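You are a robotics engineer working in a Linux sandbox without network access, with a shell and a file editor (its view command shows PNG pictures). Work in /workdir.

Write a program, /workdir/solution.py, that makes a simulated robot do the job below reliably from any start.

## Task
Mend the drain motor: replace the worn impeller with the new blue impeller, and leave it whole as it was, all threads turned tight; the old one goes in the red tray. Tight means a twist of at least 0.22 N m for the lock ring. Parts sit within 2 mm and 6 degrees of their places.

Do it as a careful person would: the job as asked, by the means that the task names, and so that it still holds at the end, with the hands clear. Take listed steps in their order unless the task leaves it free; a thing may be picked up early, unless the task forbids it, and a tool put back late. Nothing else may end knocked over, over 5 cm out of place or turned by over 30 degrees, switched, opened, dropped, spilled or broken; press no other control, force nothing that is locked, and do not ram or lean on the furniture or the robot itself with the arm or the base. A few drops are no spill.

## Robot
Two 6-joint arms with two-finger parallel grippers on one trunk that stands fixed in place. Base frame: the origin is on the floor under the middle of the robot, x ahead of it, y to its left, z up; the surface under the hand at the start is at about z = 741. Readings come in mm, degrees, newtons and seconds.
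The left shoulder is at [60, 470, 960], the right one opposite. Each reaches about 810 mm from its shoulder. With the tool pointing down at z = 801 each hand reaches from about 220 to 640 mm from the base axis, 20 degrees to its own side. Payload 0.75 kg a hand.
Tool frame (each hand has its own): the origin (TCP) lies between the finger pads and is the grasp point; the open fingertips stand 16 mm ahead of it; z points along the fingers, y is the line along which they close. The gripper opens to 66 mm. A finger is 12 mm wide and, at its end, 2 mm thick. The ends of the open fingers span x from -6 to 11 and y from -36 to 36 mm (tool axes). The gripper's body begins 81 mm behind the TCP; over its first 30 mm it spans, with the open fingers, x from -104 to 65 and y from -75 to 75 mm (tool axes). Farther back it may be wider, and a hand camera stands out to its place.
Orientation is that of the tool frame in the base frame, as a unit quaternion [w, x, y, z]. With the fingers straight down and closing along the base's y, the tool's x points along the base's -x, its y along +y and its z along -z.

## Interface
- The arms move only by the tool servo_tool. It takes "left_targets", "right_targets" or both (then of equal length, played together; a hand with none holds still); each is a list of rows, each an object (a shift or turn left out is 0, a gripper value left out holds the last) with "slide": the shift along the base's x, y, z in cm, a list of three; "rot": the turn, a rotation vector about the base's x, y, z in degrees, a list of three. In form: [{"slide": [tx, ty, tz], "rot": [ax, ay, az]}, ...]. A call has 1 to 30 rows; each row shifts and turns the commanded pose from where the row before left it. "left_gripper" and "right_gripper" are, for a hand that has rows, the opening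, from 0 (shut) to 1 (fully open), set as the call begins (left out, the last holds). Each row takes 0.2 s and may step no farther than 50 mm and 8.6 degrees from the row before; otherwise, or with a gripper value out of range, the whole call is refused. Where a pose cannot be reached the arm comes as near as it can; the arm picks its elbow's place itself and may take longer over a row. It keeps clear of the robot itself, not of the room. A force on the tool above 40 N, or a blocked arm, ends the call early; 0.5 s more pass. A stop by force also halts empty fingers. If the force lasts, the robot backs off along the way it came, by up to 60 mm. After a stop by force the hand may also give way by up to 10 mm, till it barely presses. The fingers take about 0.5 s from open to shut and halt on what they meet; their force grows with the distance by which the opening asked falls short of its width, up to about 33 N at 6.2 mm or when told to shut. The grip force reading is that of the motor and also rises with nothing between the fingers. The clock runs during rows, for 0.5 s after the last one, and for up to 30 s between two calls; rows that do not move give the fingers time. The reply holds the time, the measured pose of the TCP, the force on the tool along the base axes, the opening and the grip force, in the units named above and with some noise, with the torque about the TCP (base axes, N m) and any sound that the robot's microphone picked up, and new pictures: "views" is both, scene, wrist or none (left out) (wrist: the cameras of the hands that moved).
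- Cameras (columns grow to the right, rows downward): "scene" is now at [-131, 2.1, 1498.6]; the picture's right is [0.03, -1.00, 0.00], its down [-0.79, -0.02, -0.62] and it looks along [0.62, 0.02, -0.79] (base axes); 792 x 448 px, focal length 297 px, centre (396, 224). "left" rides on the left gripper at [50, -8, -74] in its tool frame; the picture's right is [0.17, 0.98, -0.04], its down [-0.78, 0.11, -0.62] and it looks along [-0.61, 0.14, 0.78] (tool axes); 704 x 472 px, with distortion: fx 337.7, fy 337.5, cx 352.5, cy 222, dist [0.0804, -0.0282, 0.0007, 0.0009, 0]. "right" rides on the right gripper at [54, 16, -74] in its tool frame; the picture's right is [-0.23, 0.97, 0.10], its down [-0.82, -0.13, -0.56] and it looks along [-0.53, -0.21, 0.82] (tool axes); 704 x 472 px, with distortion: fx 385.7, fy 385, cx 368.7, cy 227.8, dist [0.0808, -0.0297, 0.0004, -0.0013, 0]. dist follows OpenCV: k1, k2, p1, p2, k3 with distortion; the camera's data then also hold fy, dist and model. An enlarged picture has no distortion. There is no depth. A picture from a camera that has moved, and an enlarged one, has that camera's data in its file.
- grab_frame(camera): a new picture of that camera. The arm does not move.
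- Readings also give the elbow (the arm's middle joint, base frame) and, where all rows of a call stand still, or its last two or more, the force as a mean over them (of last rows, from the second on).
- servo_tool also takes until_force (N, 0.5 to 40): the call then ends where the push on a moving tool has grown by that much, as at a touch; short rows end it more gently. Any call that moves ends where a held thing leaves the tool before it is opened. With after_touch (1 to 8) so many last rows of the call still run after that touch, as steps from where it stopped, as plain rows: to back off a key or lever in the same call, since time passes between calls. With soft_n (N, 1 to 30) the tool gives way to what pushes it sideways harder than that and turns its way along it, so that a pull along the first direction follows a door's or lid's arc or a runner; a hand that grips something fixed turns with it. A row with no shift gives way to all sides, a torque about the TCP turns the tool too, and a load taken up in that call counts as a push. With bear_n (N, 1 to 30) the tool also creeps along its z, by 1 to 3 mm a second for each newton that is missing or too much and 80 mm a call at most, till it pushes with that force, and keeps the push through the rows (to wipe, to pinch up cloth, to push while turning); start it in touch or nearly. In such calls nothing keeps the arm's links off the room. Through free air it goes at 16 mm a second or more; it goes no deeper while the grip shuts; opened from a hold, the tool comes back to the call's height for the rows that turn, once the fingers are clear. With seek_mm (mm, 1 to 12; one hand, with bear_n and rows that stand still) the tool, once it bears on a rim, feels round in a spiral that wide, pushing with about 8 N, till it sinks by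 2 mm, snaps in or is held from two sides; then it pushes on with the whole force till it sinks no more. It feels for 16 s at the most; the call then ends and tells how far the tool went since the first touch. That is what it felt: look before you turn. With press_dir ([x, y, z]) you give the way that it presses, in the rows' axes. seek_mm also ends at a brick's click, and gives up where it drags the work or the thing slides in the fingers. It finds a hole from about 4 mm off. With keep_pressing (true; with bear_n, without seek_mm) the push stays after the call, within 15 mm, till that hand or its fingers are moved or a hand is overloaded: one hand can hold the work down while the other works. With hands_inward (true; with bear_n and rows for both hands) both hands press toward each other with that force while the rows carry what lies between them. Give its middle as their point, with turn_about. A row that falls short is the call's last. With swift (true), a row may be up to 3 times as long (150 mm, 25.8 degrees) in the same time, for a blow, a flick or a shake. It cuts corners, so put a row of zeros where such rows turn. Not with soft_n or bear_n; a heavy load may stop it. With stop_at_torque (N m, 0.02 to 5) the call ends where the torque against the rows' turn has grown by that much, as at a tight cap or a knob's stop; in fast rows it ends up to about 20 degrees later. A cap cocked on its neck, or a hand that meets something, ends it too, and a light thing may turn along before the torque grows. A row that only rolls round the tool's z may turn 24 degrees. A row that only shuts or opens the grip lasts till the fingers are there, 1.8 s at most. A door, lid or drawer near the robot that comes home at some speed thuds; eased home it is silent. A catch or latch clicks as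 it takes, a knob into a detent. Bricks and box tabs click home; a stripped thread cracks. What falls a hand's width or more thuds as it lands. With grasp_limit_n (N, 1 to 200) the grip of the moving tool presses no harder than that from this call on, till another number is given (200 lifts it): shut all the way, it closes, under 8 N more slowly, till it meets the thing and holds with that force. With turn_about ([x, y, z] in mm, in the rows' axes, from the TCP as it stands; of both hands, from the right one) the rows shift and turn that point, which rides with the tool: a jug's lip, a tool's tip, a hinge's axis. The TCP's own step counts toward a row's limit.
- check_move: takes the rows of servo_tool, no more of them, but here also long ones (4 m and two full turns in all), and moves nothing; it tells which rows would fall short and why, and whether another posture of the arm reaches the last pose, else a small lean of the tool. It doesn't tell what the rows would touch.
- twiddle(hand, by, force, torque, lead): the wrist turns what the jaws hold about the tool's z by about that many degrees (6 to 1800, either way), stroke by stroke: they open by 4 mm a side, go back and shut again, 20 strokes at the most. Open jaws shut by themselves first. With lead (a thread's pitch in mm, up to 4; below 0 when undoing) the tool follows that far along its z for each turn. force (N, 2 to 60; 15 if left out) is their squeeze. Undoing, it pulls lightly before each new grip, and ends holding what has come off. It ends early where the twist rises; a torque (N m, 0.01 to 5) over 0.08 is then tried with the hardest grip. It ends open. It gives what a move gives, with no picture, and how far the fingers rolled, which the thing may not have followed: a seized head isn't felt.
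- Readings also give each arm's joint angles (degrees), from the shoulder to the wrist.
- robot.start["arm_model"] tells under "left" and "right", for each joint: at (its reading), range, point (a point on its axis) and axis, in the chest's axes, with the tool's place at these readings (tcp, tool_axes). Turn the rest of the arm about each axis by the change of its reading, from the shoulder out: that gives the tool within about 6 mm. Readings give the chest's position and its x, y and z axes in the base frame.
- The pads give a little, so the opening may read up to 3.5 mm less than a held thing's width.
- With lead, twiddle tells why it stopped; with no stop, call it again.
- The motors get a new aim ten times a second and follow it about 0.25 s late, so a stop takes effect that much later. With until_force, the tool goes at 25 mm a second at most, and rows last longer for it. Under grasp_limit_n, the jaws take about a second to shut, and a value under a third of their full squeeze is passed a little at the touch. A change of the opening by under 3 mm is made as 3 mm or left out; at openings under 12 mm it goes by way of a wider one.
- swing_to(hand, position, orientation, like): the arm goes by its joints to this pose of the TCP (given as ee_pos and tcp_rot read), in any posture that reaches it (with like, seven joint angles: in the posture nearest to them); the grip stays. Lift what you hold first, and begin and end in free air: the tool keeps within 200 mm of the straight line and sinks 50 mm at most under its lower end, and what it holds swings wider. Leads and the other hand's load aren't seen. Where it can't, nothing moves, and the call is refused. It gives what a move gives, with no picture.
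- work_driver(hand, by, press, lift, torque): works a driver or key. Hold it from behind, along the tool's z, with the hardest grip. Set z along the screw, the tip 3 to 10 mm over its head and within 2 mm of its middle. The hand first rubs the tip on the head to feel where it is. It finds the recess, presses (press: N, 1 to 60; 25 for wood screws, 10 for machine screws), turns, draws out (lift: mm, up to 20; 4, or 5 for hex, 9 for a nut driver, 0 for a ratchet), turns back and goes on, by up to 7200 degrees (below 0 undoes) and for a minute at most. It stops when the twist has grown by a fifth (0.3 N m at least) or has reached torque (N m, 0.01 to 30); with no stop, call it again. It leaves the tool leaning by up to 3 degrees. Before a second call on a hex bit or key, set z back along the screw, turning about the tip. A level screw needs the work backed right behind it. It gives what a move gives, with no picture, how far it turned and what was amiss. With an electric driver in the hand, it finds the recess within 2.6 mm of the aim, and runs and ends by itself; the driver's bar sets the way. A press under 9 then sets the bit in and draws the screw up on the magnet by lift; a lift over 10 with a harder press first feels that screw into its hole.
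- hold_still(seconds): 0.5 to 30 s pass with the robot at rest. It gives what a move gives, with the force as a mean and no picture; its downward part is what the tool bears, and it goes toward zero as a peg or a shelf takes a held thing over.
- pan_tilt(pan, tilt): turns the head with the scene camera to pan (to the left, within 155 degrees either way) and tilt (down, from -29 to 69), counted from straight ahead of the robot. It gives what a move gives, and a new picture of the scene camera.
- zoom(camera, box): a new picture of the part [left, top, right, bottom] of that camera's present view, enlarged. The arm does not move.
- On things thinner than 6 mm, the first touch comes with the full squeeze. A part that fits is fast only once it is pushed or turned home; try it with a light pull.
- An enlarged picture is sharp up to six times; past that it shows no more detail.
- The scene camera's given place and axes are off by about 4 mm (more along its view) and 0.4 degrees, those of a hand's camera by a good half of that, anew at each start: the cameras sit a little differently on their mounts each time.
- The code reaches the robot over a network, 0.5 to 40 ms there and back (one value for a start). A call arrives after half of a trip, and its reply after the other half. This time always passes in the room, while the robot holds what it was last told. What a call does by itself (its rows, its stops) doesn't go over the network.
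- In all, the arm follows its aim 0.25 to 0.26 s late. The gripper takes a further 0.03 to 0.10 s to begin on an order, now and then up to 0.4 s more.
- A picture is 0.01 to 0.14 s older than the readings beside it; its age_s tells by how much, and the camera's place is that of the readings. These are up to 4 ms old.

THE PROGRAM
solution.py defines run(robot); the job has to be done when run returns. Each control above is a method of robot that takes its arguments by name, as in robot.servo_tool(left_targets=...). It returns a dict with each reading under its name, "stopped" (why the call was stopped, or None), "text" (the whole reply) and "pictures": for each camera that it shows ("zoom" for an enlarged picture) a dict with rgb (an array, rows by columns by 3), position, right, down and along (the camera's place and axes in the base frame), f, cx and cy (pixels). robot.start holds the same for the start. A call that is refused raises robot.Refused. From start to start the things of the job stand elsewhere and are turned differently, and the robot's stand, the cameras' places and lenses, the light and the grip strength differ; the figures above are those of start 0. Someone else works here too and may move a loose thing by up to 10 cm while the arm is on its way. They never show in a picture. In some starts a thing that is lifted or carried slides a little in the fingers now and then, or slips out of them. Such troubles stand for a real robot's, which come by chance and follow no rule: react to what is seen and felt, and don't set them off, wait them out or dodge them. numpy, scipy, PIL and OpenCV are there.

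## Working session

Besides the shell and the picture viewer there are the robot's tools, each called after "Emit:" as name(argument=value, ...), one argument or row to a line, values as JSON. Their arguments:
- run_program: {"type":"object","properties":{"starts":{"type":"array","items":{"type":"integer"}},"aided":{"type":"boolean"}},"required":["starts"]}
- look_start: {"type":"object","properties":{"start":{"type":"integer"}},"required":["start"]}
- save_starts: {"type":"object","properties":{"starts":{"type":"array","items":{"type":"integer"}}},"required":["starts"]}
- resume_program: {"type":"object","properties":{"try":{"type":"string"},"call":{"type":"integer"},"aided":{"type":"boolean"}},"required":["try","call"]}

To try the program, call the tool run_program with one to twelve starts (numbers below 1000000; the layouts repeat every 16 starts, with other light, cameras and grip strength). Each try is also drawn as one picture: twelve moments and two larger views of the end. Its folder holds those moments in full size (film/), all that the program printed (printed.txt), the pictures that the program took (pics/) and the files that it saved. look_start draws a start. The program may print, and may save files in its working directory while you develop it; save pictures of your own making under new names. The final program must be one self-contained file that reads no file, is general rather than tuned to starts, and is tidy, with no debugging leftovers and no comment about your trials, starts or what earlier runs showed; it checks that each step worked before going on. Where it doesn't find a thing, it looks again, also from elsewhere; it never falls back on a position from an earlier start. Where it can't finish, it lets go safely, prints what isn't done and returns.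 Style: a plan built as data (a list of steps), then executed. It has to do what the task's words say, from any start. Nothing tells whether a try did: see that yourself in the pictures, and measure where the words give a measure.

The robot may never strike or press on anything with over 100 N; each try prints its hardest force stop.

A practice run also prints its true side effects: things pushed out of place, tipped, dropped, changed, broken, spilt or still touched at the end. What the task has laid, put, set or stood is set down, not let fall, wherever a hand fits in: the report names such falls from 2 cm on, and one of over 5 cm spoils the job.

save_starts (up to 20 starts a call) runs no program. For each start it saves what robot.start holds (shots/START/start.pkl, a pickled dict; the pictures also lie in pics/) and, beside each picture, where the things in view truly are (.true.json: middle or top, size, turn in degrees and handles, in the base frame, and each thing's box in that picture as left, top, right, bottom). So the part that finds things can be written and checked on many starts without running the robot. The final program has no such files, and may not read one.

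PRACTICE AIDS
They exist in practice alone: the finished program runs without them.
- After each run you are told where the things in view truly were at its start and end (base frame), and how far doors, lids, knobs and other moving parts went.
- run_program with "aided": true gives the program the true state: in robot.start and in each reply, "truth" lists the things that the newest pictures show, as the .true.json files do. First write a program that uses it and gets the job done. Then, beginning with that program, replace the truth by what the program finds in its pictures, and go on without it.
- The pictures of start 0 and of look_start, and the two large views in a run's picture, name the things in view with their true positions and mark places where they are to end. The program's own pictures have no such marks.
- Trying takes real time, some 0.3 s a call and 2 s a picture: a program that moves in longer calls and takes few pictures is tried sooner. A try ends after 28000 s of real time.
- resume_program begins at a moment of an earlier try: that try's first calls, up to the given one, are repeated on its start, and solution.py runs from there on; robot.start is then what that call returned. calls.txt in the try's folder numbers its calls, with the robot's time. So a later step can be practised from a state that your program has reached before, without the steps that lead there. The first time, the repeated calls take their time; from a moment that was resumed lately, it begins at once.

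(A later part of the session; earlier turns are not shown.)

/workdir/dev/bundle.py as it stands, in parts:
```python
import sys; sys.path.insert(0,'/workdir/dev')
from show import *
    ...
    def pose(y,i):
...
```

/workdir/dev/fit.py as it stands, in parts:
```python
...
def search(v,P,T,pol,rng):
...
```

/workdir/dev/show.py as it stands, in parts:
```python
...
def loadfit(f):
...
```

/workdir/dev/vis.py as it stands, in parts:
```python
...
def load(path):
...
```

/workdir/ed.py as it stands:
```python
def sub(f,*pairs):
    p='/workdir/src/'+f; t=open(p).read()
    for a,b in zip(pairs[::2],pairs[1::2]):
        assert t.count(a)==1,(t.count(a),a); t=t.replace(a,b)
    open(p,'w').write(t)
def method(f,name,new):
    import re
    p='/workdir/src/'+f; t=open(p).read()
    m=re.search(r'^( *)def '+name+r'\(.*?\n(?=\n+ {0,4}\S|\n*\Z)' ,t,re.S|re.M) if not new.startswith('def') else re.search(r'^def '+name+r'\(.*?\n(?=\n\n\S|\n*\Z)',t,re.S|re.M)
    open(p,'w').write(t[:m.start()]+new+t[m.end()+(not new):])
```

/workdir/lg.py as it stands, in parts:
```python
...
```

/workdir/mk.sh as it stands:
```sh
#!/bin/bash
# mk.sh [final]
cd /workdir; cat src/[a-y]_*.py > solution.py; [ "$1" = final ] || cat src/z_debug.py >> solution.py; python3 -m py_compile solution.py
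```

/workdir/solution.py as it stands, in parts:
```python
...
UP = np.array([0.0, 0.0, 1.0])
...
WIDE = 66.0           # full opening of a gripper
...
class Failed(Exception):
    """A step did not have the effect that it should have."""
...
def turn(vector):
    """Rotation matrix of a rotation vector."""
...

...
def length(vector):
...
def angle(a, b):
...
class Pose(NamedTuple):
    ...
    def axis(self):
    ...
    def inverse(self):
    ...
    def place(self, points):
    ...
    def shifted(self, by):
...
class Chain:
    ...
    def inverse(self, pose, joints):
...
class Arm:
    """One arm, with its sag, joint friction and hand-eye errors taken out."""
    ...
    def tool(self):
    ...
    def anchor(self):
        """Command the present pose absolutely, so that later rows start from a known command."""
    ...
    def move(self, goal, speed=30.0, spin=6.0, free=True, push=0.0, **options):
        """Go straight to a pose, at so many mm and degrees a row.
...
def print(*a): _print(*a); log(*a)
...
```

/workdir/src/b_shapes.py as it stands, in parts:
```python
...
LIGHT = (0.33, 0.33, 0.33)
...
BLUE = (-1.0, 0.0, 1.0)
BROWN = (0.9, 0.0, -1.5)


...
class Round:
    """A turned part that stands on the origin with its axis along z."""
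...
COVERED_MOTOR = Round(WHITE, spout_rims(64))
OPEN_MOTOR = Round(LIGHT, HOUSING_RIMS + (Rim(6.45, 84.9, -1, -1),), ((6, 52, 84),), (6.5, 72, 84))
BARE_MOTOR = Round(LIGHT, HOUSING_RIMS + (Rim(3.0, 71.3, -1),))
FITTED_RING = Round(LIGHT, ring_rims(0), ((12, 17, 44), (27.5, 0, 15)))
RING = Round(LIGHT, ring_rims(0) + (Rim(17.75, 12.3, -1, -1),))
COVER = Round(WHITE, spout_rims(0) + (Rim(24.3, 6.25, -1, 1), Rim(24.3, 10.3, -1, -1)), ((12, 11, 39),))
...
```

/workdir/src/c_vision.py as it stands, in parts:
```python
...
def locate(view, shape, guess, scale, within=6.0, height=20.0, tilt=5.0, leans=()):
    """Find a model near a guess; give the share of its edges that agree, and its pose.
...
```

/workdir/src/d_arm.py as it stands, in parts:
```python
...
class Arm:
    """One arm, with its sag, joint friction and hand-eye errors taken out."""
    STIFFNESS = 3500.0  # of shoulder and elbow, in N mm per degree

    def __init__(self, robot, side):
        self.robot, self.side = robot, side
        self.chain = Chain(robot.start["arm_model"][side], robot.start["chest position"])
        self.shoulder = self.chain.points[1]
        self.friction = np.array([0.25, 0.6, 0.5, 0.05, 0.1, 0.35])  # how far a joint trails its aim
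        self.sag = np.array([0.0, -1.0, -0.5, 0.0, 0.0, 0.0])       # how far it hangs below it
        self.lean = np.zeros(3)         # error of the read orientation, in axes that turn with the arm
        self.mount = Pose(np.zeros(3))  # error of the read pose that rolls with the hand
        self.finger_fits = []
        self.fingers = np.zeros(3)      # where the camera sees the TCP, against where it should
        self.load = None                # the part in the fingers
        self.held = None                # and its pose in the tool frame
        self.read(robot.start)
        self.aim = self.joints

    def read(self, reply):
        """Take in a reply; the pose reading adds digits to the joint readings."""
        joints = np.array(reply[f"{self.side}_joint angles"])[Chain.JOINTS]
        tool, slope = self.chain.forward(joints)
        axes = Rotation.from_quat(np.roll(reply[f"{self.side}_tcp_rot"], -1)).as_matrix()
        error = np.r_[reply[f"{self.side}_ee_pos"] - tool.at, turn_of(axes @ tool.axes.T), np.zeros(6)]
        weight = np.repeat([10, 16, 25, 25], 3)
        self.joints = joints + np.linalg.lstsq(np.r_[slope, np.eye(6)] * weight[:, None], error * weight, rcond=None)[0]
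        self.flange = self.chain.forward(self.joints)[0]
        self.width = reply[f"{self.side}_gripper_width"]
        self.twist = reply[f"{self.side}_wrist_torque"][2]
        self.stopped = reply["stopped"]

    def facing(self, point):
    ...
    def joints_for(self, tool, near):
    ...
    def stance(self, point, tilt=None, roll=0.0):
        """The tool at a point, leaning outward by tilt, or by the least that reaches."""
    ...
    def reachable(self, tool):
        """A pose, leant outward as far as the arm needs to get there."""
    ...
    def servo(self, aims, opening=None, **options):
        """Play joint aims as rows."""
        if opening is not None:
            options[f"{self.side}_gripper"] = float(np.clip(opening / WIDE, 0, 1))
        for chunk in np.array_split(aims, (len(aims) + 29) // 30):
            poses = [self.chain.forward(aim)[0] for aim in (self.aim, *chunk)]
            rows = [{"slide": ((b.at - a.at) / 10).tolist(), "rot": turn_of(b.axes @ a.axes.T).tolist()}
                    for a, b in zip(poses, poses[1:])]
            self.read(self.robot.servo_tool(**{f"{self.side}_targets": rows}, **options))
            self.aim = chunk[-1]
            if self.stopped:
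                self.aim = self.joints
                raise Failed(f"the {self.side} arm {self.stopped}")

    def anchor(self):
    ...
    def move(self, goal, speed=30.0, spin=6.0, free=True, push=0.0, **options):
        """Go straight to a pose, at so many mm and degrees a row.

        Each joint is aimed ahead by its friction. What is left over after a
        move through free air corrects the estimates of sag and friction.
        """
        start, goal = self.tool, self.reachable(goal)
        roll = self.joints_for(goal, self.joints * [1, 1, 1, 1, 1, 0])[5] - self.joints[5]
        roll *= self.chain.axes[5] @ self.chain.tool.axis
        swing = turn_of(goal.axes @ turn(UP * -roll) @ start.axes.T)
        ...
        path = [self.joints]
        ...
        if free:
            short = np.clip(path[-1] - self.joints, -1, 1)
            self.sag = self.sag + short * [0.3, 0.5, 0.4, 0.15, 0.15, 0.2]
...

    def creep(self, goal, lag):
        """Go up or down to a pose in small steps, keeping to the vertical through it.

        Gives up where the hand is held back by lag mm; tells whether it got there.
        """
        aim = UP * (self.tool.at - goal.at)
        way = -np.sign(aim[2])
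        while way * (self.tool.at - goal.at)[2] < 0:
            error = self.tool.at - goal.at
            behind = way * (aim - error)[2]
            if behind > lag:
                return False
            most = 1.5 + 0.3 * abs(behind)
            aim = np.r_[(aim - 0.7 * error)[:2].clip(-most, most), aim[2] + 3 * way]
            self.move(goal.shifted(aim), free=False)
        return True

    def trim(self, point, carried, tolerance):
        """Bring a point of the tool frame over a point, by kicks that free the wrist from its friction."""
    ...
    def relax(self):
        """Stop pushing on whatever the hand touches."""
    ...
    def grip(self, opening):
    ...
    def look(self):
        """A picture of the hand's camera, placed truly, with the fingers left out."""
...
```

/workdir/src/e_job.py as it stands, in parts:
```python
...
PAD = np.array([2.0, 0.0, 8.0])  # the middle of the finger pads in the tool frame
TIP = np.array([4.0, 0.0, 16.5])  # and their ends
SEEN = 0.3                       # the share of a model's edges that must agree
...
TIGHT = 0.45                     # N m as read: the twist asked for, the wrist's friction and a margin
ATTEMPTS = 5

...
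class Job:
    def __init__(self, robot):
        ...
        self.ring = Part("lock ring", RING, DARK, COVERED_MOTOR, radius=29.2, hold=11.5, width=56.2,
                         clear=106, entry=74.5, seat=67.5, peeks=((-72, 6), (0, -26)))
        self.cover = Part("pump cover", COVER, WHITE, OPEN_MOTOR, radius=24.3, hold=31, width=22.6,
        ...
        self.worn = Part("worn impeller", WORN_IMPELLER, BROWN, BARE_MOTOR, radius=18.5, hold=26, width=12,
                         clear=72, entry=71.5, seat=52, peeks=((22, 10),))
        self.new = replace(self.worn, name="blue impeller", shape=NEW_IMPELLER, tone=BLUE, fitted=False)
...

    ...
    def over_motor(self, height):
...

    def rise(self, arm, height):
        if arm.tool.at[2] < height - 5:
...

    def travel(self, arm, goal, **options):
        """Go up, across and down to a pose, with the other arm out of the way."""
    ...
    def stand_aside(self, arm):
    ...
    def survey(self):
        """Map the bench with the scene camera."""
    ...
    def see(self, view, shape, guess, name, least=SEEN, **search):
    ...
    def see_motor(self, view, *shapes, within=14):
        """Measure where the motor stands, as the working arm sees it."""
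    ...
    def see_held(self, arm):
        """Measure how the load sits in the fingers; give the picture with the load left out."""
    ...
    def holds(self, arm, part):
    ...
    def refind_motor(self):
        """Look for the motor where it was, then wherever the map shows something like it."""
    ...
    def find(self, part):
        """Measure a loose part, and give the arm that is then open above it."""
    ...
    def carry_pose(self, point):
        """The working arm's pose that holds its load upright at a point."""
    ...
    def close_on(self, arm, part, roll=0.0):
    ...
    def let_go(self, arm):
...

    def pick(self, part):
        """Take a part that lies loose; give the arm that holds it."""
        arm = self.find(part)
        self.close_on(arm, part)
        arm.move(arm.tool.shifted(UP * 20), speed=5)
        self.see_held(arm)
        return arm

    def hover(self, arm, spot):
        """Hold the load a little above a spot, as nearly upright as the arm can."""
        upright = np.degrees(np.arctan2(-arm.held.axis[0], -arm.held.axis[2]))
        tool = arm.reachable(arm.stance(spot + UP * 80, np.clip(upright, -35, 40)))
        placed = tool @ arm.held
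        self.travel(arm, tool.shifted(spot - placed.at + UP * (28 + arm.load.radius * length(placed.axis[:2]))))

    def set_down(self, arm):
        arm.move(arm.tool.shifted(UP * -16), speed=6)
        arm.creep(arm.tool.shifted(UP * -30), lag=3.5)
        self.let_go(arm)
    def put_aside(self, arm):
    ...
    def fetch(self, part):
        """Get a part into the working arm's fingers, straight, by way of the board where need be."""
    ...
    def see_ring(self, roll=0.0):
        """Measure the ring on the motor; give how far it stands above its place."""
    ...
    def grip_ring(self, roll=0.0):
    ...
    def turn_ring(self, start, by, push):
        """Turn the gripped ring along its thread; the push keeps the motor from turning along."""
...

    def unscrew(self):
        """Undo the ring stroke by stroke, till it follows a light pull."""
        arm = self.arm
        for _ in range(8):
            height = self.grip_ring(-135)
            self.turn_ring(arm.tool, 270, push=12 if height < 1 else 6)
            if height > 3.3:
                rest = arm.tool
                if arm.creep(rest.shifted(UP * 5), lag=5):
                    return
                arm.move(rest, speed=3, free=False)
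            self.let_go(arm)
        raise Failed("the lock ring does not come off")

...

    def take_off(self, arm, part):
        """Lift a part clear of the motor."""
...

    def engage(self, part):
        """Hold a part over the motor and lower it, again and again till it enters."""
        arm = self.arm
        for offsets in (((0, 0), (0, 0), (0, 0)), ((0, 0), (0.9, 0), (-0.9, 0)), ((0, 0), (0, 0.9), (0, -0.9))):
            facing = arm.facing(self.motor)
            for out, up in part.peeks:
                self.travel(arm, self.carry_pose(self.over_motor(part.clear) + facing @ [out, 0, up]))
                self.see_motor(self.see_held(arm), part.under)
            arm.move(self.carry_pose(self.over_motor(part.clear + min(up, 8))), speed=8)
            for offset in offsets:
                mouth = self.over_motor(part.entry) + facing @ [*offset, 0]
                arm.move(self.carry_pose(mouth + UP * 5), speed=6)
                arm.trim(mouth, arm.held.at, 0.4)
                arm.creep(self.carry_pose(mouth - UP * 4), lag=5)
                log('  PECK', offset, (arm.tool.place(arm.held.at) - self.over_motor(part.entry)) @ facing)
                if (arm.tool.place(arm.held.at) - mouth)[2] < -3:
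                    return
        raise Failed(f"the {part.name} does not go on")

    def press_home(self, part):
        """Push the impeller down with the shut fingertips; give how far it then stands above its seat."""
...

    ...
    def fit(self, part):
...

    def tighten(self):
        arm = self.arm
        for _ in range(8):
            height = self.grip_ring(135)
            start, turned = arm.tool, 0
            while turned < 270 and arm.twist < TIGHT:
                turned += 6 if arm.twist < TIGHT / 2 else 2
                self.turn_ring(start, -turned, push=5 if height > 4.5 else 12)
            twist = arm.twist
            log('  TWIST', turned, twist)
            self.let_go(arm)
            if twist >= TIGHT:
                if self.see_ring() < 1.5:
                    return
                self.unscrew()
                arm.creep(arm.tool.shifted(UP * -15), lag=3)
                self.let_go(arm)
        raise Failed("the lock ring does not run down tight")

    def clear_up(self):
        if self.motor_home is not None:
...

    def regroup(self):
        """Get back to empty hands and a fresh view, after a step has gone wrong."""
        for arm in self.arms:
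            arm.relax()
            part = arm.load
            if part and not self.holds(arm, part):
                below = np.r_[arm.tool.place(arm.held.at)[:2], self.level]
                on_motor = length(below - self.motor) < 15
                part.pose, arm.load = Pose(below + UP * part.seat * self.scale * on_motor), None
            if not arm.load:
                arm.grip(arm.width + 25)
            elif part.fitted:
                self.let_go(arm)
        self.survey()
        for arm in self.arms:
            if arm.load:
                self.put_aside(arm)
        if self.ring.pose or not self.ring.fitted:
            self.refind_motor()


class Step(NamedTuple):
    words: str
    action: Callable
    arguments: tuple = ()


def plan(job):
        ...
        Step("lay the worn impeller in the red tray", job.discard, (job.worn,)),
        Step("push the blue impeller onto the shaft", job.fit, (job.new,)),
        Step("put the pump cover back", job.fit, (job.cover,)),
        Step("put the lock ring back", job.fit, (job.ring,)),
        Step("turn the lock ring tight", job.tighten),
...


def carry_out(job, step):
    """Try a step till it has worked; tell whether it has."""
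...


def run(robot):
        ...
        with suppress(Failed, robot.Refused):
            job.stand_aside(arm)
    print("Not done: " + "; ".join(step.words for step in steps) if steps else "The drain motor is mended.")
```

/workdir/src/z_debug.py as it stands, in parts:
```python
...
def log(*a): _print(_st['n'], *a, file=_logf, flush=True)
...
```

```bash
cd /workdir && sed -n 150,156p runs/033_start8/calls.txt | cut -c1-140; ./lg.py 033 7 195 211 -g 'move|J |TEXT' | cut -c1-170; python3 dev/show.py runs/033_start9/fits/{364,375,417}_*RING.pkl runs/033_start1/fits/086_*RING.pkl; cat src/[a-d]_*.py > solution.py; cat >> solution.py <<'E'
def run(robot):
    np.set_printoptions(precision=1, suppress=True)
    arm = Arm(robot, 'left'); arm.anchor(); start = arm.tool; pivot = Pose(start.place([2, 0, 8]))
    class R:
        def servo_tool(s, **k):
            r = robot.servo_tool(**k); T = {t['name']: t for t in r['truth']}
            print(arm.tool.at - start.at, r['left_force'][2], *[(T[n]['centre'], T[n]['yaw'], T[n]['tilt']) for n in ('drain motor', 'worn impeller') if n in T]); return r
    arm.robot = R()
    for k in range(1, 10):
        arm.move(pivot @ Pose(UP * 3 * k, turn(UP * 15 * k)) @ pivot.inverse() @ start, free=False)
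E
```

```text
150 282.1 s servo_tool
151 283.9 s servo_tool
152 284.8 s servo_tool
153 286.3 s servo_tool
154 287.4 s servo_tool
155 288.5 s servo_tool
156 289.7 s servo_tool
== 7
195 J move dq [0 -460 -270 -117 740] lag [-6 -242 -123 21 27 14] sag [0 -157 -38 10 -22] dp [-1.5 .4 60]
195 move rise l [561.6 51.7 857.2] at [560.7 53 853.2] F -3 w 11.2
197 TEXT None left hand out of reach approached as far as the arm can: row 10 (row 10: the arm can't take that pose from this posture; short by 18 mm and 2 degrees)
197 J move dq [-893 -4670 8761 -149 -6000] lag [-162 -338 435 -1774 -426 1713] sag [0 -153 -71 12 -14] dp [-228.9 87.8 14.8]
197 move travel l [426.9 284.1 857.2] at [441.3 266.5 868.6] F -2 w 11.2
198 J move dq [-66 781 170 -1033 -902] lag [-141 -161 405 -119 -447 28] sag [-30 -200 -31 -2 -29] dp [-3.7 5.1 -47.8]
198 move travel l [426.9 284.1 814.8] at [440.5 272.6 820.8] F 3 w 11.2
199 J move dq [9 311 -266 180 58] lag [-121 -149 333 -171 -447 41] sag [-51 -233 8 -17 -44] dp [9.6 .2 -11.8]
199 move set_down l [440.5 272.6 804.8] at [449.1 268.4 809] F 2 w 11.2
200 J move dq [-3 69 -240 180 282] lag [-111 -160 342 -225 -449 132] sag [-54 -239 48 -32 -59] dp [7.7 .6 .4]
200 move set_down l [449.1 268.4 806] at [456.3 265.4 809.4] F 2 w 11.2
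201 J move dq [0 17 -38 -181 -10] lag [-117 -164 441 -98 -529 42] sag [-54 -239 48 -32 -59] dp [2.6 -.6 .8]
201 move set_down l [446.6 270.5 803] at [458.3 263.7 810.2] F 0 w 11.2
202 J relax dq [45 0 -326 271 369] lag [-99 -238 374 -304 -429 212] sag [-54 -239 48 -32 -59] dp [12.9 -3.6 8.8]
203 J grip dq [1 -1 -1 20 0] lag [-101 -237 376 -325 -430 232] sag [-54 -239 48 -32 -59] dp [.1 -.1 .2]
204 J move dq [26 -480 -427 -680 942] lag [-127 -352 361 185 -380 -244] sag [-54 -239 48 -32 -59] dp [12.8 -.9 43]
204 move let_go l [468.2 254.4 851.2] at [479.1 247.6 862.1] F -4 w 28.1
205 J move dq [1 -58 -332 262 435] lag [-123 -371 366 -230 -361 131] sag [-62 -249 88 -17 -74] dp [9.9 -1.3 15.5]
205 move rise l [479.1 247.6 868.4] at [487.2 241.8 877.7] F -3 w 28.1
206 J move dq [72 1105 -2570 -94 5233] lag [-67 -350 474 -97 -364 -55] sag [-62 -262 128 -32 -89] dp [-30.1 -1.8 -7.4]
206 move travel l [455.9 263.5 868.4] at [459.8 254.3 870.3] F 0 w 66
208 J move dq [-61 695 -140 -20 -642] lag [-117 -334 532 -109 -405 -47] sag [-79 -312 168 -42 -104] dp [16.8 5.3 -50]
208 move travel l [468.7 256.8 813.1] at [477.1 251 820.3] F 2 w 66
210 J move dq [2 1 10 -8 -57] lag [-82 -480 605 -121 -467 -34] sag [-78 -362 208 -51 -119] dp [1.3 0 -.6]
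210 move close_on l [468.3 256.8 807] at [478.2 250.4 819.7] F 0 w 28.1
211 J trim dq [0 3 -311 -5 518] lag [-76 -389 559 -81 -453 -21] sag [-77 -386 248 -58 -134] dp [1 .5 13.9]
```

Emit:
resume_program(
  try="033_start8",
  call=153,
  aided=true,
)

```text
start 8: the program ran to its end; ended at 301 s after 10 calls; force stops 0; side effects: dp worn is still touched; picture: runs/034_start8/film.png
truly, at the start (base frame, mm): drain motor middle [398.0, 170.0, 787.0], turned -47.0 degrees; blue impeller middle [538.0, -63.0, 765.0], turned -11.0 degrees; pump cover middle [398.0, 170.0, 832.0], turned -47.0 degrees; lock ring middle [398.0, 170.0, 819.0], turned -47.0 degrees; worn impeller middle [398.0, 170.0, 817.0], turned -47.0 degrees; scrap top [362.0, -70.0, 757.0], turned -178.0 degrees; red tray middle [362.0, -70.0, 764.0], turned -178.0 degrees; drain motor parts board middle [400.0, 90.0, 753.0], turned -96.0 degrees; drain motor leaflet middle [721.0, 5.0, 876.0], turned -97.0 degrees
truly, at the end (base frame, mm): drain motor middle [392.0, 168.0, 787.0], turned -45.0 degrees; blue impeller middle [538.0, -63.0, 765.0], turned -11.0 degrees; pump cover middle [413.0, 298.0, 773.0], turned -33.0 degrees; lock ring middle [316.0, 61.0, 761.0], turned 79.0 degrees; worn impeller middle [397.0, 169.0, 845.0], turned 92.0 degrees; scrap top [362.0, -70.0, 757.0], turned -178.0 degrees; drain motor parts board middle [400.0, 90.0, 753.0], turned -96.0 degrees; red tray middle [362.0, -70.0, 764.0], turned -178.0 degrees; drain motor leaflet middle [721.0, 5.0, 876.0], turned -97.0 degrees
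[0. 0. 0.] -3.4 ([396.0, 166.0, 787.0], -43.0, 0) ([396.0, 166.0, 817.0], -29.0, 1)
[-0.3  0.4  0. ] -6.7 ([396.0, 166.0, 787.0], -43.0, 0) ([396.0, 167.0, 818.0], -14.0, 1)
[-0.9  0.9  0.2] -6.6 ([394.0, 167.0, 787.0], -44.0, 0) ([394.0, 167.0, 819.0], 1.0, 2)
[-2.9  1.6  1.1] -10.0 ([393.0, 168.0, 787.0], -45.0, 0) ([393.0, 167.0, 822.0], 16.0, 2)
[-4.   1.7  4.1] -8.7 ([393.0, 168.0, 787.0], -45.0, 1) ([393.0, 167.0, 825.0], 32.0, 3)
[-4.7  1.9  7.3] -10.1 ([393.0, 168.0, 788.0], -45.0, 1) ([393.0, 168.0, 827.0], 47.0, 4)
[-5.2  2.5  9. ] -7.7 ([394.0, 169.0, 789.0], -45.0, 3) ([394.0, 169.0, 832.0], 62.0, 5)
[-3.9  3.5 13.4] -3.3 ([392.0, 168.0, 787.0], -45.0, 0) ([396.0, 167.0, 840.0], 77.0, 5)
[-3.1  1.4 22. ] -2.8 ([392.0, 168.0, 787.0], -45.0, 0) ([397.0, 169.0, 845.0], 92.0, 6)
```

View /workdir/pics/m.png

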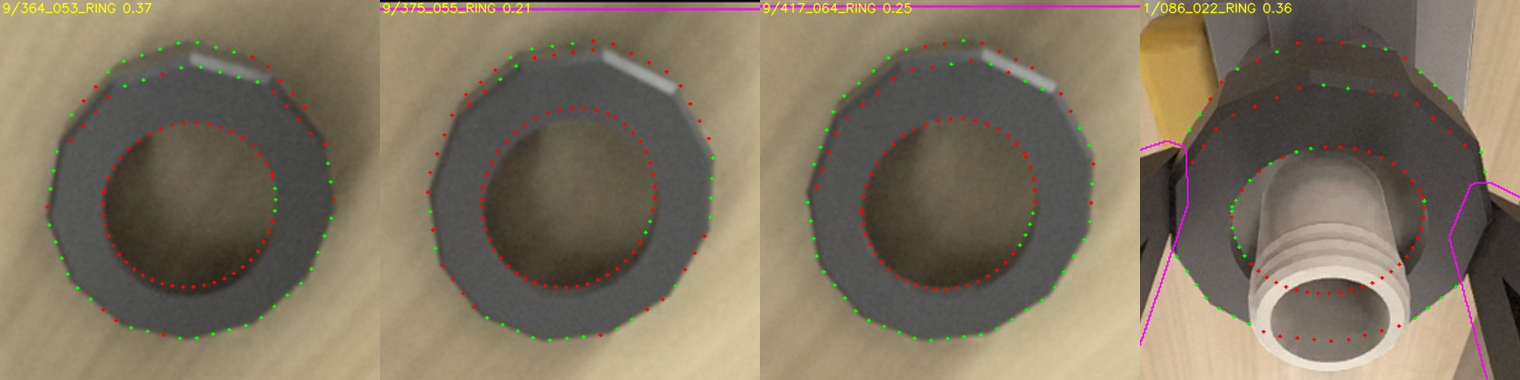

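```bash
cd /workdir && cat > /tmp/t.py <<'E'
import re,glob,numpy as np
for f in sorted(glob.glob('runs/03[123]_*/log.txt')):
    o={}
    for l in open(f):
        m=re.search(r'move (let_go|pick|close_on) (.) .* F (?:\[.*?, .*?, (.*?)\]|(-?\d+))',l)
        if m: o.setdefault((m[2],m[1]=='close_on'),[]).append(float(m[3] or m[4]))
    print(f[5:-8],*[f"{k[0]}{'dn' if k[1] else 'up'} {min(v):.0f}..{max(v):.0f}" for k,v in sorted(o.items())],end=' | ')
E
python3 /tmp/t.py; cat > /tmp/t.py <<'E'
import sys; sys.path.insert(0,'/workdir/dev')
from show import *
from multiprocessing import Pool
def one(f):
    d=loadfit(f); o=[f.split('_start')[-1].replace('fits/','')[:6],'%.2f'%d['q']]
    if d['q']<0.205: return ''
    for t in ((1.6,0,-1.4),(1.5,0,-1.0),(1.3,0,-0.6)):
        q,p=locate(d['view'],replace(RING,tone=t),d['guess'],d['scale'],*d['a'],**d['k']); o.append('%.2f/%.1f'%(q,length(p.at-d['pose'].at)))
    return ' '.join(o).replace('0.','.')+'\n'
print();print(''.join(Pool(2).map(one,sorted(glob.glob('runs/033_start[5789]/fits/*[0-9]_RING*')))))
E
python3 /tmp/t.py
```

```text
031_start1 lup -4..-3 ldn -0..3 rup -5..-3 rdn 1..2 | 031_start12 lup -4..-3 ldn -1..3 rup -4..-4 rdn -2..3 | 031_start2 lup -4..-3 ldn 0..3 rup -4..-4 rdn 1..3 | 031_start3 lup -4..-3 ldn -0..3 | 031_start4 lup -4..-3 ldn 1..4 | 031_start8 lup -4..-2 ldn 1..3 | 032_start1 lup -4..-3 ldn -2..6 | 032_start10 lup -4..-1 ldn -0..3 rup -4..-3 rdn 1..2 | 032_start3 lup -4..-2 ldn 1..3 rup -4..-3 rdn 2..2 | 032_start5 lup -4..-3 ldn 1..3 rup -4..-4 rdn 1..2 | 032_start6 lup -4..-3 ldn -0..4 rup -4..-3 rdn -0..2 | 032_start7 lup -5..-3 ldn 0..3 | 032_start8 lup -5..-3 ldn -0..4 rup -4..-3 rdn 2..2 | 032_start9 lup -4..-2 ldn 1..3 rup -5..-3 rdn 2..3 | 033_start1 lup -12..-2 ldn 0..3 | 033_start5 lup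 -4..-2 ldn 1..3 rup -4..-4 rdn 2..3 | 033_start6 lup -4..-2 ldn 0..4 rup -4..-3 rdn -2..2 | 033_start7 lup -4..-2 ldn 0..5 | 033_start8 lup -4..-2 ldn 0..3 rup -5..-4 rdn 1..2 | 033_start9 lup -10..-2 ldn 1..3 rup -4..-3 rdn 1..2 | 
5/097_ .58 .47/.1 .55/.0 .58/.0
5/300_ .43 .46/.2 .49/.1 .43/.4
5/302_ .45 .50/.1 .46/.0 .46/.0
5/314_ .75 .71/.0 .75/.0 .72/.0
5/319_ .75 .60/.0 .70/.0 .69/.0
5/324_ .58 .51/.1 .55/.1 .58/.0
7/097_ .64 .54/.0 .58/.0 .58/.0
7/354_ .42 .58/.7 .56/.7 .53/.8
7/356_ .35 .57/.7 .49/.7 .43/.8
7/363_ .75 .61/.0 .67/.0 .74/.0
7/368_ .72 .54/.0 .69/.0 .70/.0
7/373_ .55 .38/.1 .48/.0 .50/.0
8/103_ .58 .49/.0 .51/.0 .54/.0
8/343_ .44 .40/.3 .47/.1 .48/.1
8/345_ .47 .43/.1 .51/.1 .51/.0
8/356_ .71 .61/.1 .64/.1 .70/.0
8/361_ .66 .44/.1 .55/.1 .61/.0
8/366_ .47 .36/.0 .43/.0 .43/.0
9/097_ .56 .44/.0 .51/.1 .53/.0
9/364_ .37 .38/.4 .43/.1 .44/.1
9/375_ .21 .37/.9 .42/.7 .37/.7
9/417_ .25 .40/.2 .40/.3 .43/.1
9/473_ .21 .18/17.2 .17/15.0 .16/9.4
9/501_ .37 .34/.4 .38/.2 .37/.2
9/503_ .43 .48/.1 .48/.1 .46/.1
9/511_ .61 .48/.0 .53/.1 .58/.1
9/516_ .62 .44/.1 .54/.1 .55/.0
9/521_ .51 .32/.3 .40/.1 .46/.1
```

```bash
cd /workdir && cat > /tmp/e.py <<'E'
import sys; sys.path.insert(0,'/workdir')
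from ed import *
sub('b_shapes.py',"BROWN = (0.9, 0.0, -1.5)","BROWN = (0.9, 0.0, -1.5)\nWOOD = (1.5, 0.0, -1.0)","\nRING = Round(LIGHT,","\nRING = Round(WOOD,")
method('d_arm.py','creep','''    def creep(self, goal, lag):
        """Go up or down to a pose in small steps, keeping to the vertical through it.

        Gives up where the hand is held back by lag mm; tells whether it got there.
        """
        aim = UP * (self.tool.at - goal.at)
        way = -np.sign(aim[2])
        while way * (self.tool.at - goal.at)[2] < 0:
            error = self.tool.at - goal.at
            behind = way * (aim - error)[2]
            if behind > lag or abs(self.force) > self.FIRM:
                return False
            most = 0.35 * max(behind - 1, 0)
            aim = np.r_[(aim - 0.7 * error)[:2].clip(-most, most), aim[2] + 3 * way]
            self.move(goal.shifted(aim), free=False)
        return True
''')
sub('d_arm.py',"in N mm per degree\n","in N mm per degree\n    FIRM = 22.0         # the hardest push, in N\n",
"        self.finger_fits = []\n","        self.drags = [-3.5]             # the force read while the empty hand rises\n        self.finger_fits = []\n",
"""        self.stopped = reply["stopped"]
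""",'''        self.force = reply[f"{self.side}_force"][2]

    @property
    def heavy(self):
        """Whether the hand, having just risen, bears more than a light part."""
        return self.force < np.median(self.drags) - 3
''',
"""            self.read(self.robot.servo_tool(**{f"{self.side}_targets": rows}, **options))
            self.aim = chunk[-1]
            if self.stopped:
                self.aim = self.joints
                raise Failed(f"the {self.side} arm {self.stopped}")
""","""            reply = self.robot.servo_tool(**{f"{self.side}_targets": rows}, **options)
            self.read(reply)
            self.aim = chunk[-1]
            if reply["stopped"]:
                self.aim = self.joints
                raise Failed(f"the {self.side} arm {reply['stopped']}")
            if "out of reach" in reply["text"]:
                return self.anchor()
""",
"""            short = np.clip(path[-1]""","""            if not self.load and (goal.at - start.at)[2] > 15 + 3 * length((goal.at - start.at)[:2]):
                self.drags.append(self.force)
            short = np.clip(path[-1]""")
method('e_job.py','pick','''    def pick(self, part):
        """Take a part that lies loose; give the arm that holds it."""
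        arm = self.find(part)
        if self.on_motor(part.pose.at):
            return self.take_off(self.arm if part is self.ring else arm, part)
        self.close_on(arm, part)
        arm.move(arm.tool.shifted(UP * 20), speed=5)
        self.see_held(arm)
        return arm
''')
method('e_job.py','hover','''    def hover(self, arm, spot):
        """Hold the load a little above a spot, as nearly upright as the arm can with its wrist bent."""
        upright = np.degrees(np.arctan2(-arm.held.axis[0], -arm.held.axis[2]))
        for tilt in np.linspace(np.clip(upright, -35, 40), 0, 9):
            tool = arm.reachable(arm.stance(spot + UP * 80, tilt))
            if arm.joints_for(tool.shifted(UP * -50), arm.chain.rest)[4] > 18:
                break
        placed = tool @ arm.held
        self.travel(arm, tool.shifted(spot - placed.at + UP * (28 + arm.load.radius * length(placed.axis[:2]))))
''')
method('e_job.py','unscrew','''    def unscrew(self):
        """Undo the ring stroke by stroke, till it follows a light pull."""
        arm = self.arm
        for stroke in range(8):
            height = self.grip_ring(-STROKE / 2)
            self.turn_ring(arm.tool, STROKE, push=12 if height < 1 or stroke == 0 else 6)
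            if height < 4 and stroke < 3:
                self.let_go(arm)
            elif self.pull_off(arm):
                return
        raise Failed("the lock ring does not come off")
''')
method('e_job.py','take_off','''    def pull_off(self, arm):
        """Draw the load up clear of the motor, or leave it there if the motor comes along; tell which."""
        part, rest = arm.load, arm.tool
        free, clear = (rest.shifted(UP * np.maximum(self.over_motor(height) - rest.place(arm.held.at), least))
                       for height, least in ((part.entry + 2, 6), (part.clear + 14, 16)))
        if arm.creep(free, lag=6 if part is self.ring else 22) and not arm.heavy:
            arm.move(clear, speed=5)
            if not arm.heavy:
                part.fitted = False
                return True
        arm.move(rest, speed=3, free=False)
        self.let_go(arm)
        return False

    def take_off(self, arm, part):
        """Take a part off the motor; give the arm that holds it."""
        if part is self.ring:
            self.unscrew()
        else:
            if part.fitted:
                self.travel(arm, arm.stance(self.over_motor(part.seat + part.hold + 38)), opening=WIDE)
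                view, shape = arm.look(), COVERED_MOTOR if part is self.cover else OPEN_MOTOR
                motor = (self.see_motor(view, shape) if arm is self.arm else
                         self.see(view, shape, Pose(self.motor), "motor", within=20, height=8, tilt=3))
                part.pose = motor @ Pose(UP * part.seat * self.scale)
            self.close_on(arm, part)
            if not self.pull_off(arm):
                raise Failed(f"the {part.name} does not come off")
        self.see_held(arm)
        return arm
''')
method('e_job.py','engage','''    def engage(self, part):
        """Hold a part over the motor and lower it, again and again till it enters."""
        arm, peeks, facing = self.arm, part.peeks, self.arm.facing(self.motor)
        for offset in ((0, 0), (0, 0), (-0.9, 0), (0.9, 0), (0, 0.9), (0, -0.9), (0, 0)):
            for out, up in peeks:
                self.travel(arm, self.carry_pose(self.over_motor(part.clear) + facing @ [out, 0, up]))
                self.see_motor(self.see_held(arm), part.under)
            peeks, mouth = peeks[-1:], self.over_motor(part.entry) + facing @ [*offset, 0]
            if out:
                arm.move(self.carry_pose(self.over_motor(part.clear + 10)), speed=8)
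            arm.move(self.carry_pose(mouth + UP * 5), speed=6)
            arm.trim(mouth, arm.held.at, 0.4)
            arm.creep(self.carry_pose(mouth - UP * 4), lag=4)
            log('  PECK', offset, (arm.tool.place(arm.held.at) - self.over_motor(part.entry)) @ facing)
            if (arm.tool.place(arm.held.at) - mouth)[2] < -2.8:
                return
        raise Failed(f"the {part.name} does not go on")
''')
method('e_job.py','press_home','''    def press_impeller(self):
        """Push the impeller down with the shut fingertips; tell whether it is home."""
        arm, top = self.arm, self.over_motor(self.new.seat + 33)
        touch = arm.stance(top, 0) @ Pose(-TIP)
        arm.move(touch.shifted(UP * 26), speed=6)
        arm.grip(0)
        arm.move(touch.shifted(UP * (self.new.pose.at - self.over_motor(self.new.seat) + 6)), speed=6)
        arm.creep(touch.shifted(UP * -5), lag=16)
        log('  PRESS', (arm.tool.place(TIP) - top) @ arm.facing(top), arm.force)
        height = (arm.tool.place(TIP) - top)[2]
        arm.relax()
        arm.move(touch.shifted(UP * 18), speed=6)
        arm.grip(WIDE)
        self.see_motor(arm.look(), OPEN_MOTOR)
        return -3 < height < 1.3

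    def cover_sits(self):
        self.arm.grip(WIDE)
        view, place = self.arm.look(), self.over_motor(self.cover.seat)
        self.cover.pose = self.see(view, COVER, Pose(place), self.cover.name)
        log('  SEATED', self.cover.pose.at - place, angle(self.cover.pose.axis, UP).round(1))
        return (self.cover.pose.at - place)[2] < 2 and angle(self.cover.pose.axis, UP) < 3

    def ring_sits(self):
        return self.see_ring() < 10.5
''')
method('e_job.py','fit','''    def fit(self, part, sits):
        """Put a part in its place on the motor; sits tells whether it is there."""
        arm = self.arm
        if arm.load is not part:
            self.fetch(part)
        self.engage(part)
        arm.creep(self.carry_pose(self.over_motor(part.seat - 3)), lag=8)
        log('  HOME', (arm.tool.place(arm.held.at) - self.over_motor(part.seat)) @ arm.facing(self.motor))
        self.let_go(arm)
        if not sits():
            raise Failed(f"the {part.name} does not sit in its place")
        part.fitted = True
''')
method('e_job.py','tighten','''    def tighten(self):
        """Run the ring down stroke by stroke; where it binds too high, take it off and start it anew."""
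        arm = self.arm
        for _ in range(8):
            if not self.ring.fitted:
                self.fit(self.ring, self.ring_sits)
            height = self.grip_ring(STROKE / 2)
            start, turned = arm.tool, 0
            while turned < STROKE and arm.twist < TIGHT:
                turned += 6 if arm.twist < TIGHT / 2 else 2
                self.turn_ring(start, -turned, push=5 if height > 4.5 else 12)
            twist = arm.twist
            log('  TWIST', turned, twist)
            self.let_go(arm)
            if twist >= TIGHT:
                if any(self.see_ring(roll) < 1.5 for roll in (0, 90, -90)):
                    return
                self.unscrew()
        raise Failed("the lock ring does not run down tight")
''')
method('e_job.py','regroup','''    def regroup(self):
        """Get back to empty hands and a fresh view, after a step has gone wrong."""
        for arm in self.arms:
            arm.relax()
            part = arm.load
            if part and not self.holds(arm, part):
                last = arm.tool.place(arm.held.at)
                part.pose = Pose(self.over_motor(part.seat) if self.on_motor(last) else np.r_[last[:2], self.level])
                arm.load = None
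            if not arm.load:
                arm.grip(arm.width + 25)
            elif self.on_motor(arm.tool.place(arm.held.at)):
                self.pull_off(arm)
        self.survey()
        for arm in self.arms:
            if arm.load:
                self.put_aside(arm)
        if self.ring.pose:
            self.refind_motor()

    def withdraw(self, arm):
        """Set down what a hand may still hold, and get it out of the way."""
        if arm.load:
            arm.creep(arm.tool.shifted(UP * (self.level - arm.tool.at[2])), lag=4)
            self.let_go(arm)
        self.stand_aside(arm)
''')
method('e_job.py','carry_out','''def succeeds(job, words, action, *arguments):
    try:
        log('STEP', words)
        action(*arguments)
    except (Failed, job.robot.Refused) as trouble:
        print(f"Trouble in '{words}': {trouble}")
        return False
    return True


def carry_out(job, step):
    """Try a step till it has worked; tell whether it has."""
    for _ in range(ATTEMPTS):
        if succeeds(job, step.words, step.action, *step.arguments):
            return True
        if not any(succeeds(job, "free the hands and look again", job.regroup) for _ in range(ATTEMPTS)):
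            break
    return False
''')
sub('e_job.py',"16.5])  # and their ends","18.2])  # and their ends","ATTEMPTS = 5","STROKE = 288                     # how far the wrist turns it in one grip\nATTEMPTS = 5",
"            job.stand_aside(arm)\n    print","            job.withdraw(arm)\n    print",
"job.fit, (job.new,))","job.fit, (job.new, job.press_impeller))","job.fit, (job.cover,))","job.fit, (job.cover, job.cover_sits))","job.fit, (job.ring,))","job.fit, (job.ring, job.ring_sits))",
"(0, -26))","(0, -21))","peeks=((22, 10),)","peeks=((22, 14),)",
"    def rise(self","""    def on_motor(self, point):
        return length((point - self.motor)[:2]) < 15

    def rise(self""")
E
python3 /tmp/e.py; ./mk.sh; python3 -c "
import pickle; d=pickle.load(open('shots/0/start.pkl','rb')); print(d['arm_model']['left']['at'],d['arm_model']['right']['at'])"
```

```text
[41.51, 11.12, 0.01, 80.53, 0.12, 89.71, 41.21] [54.69, 30.02, 0.01, 53.47, 0.16, 97.95, 54.14]
```

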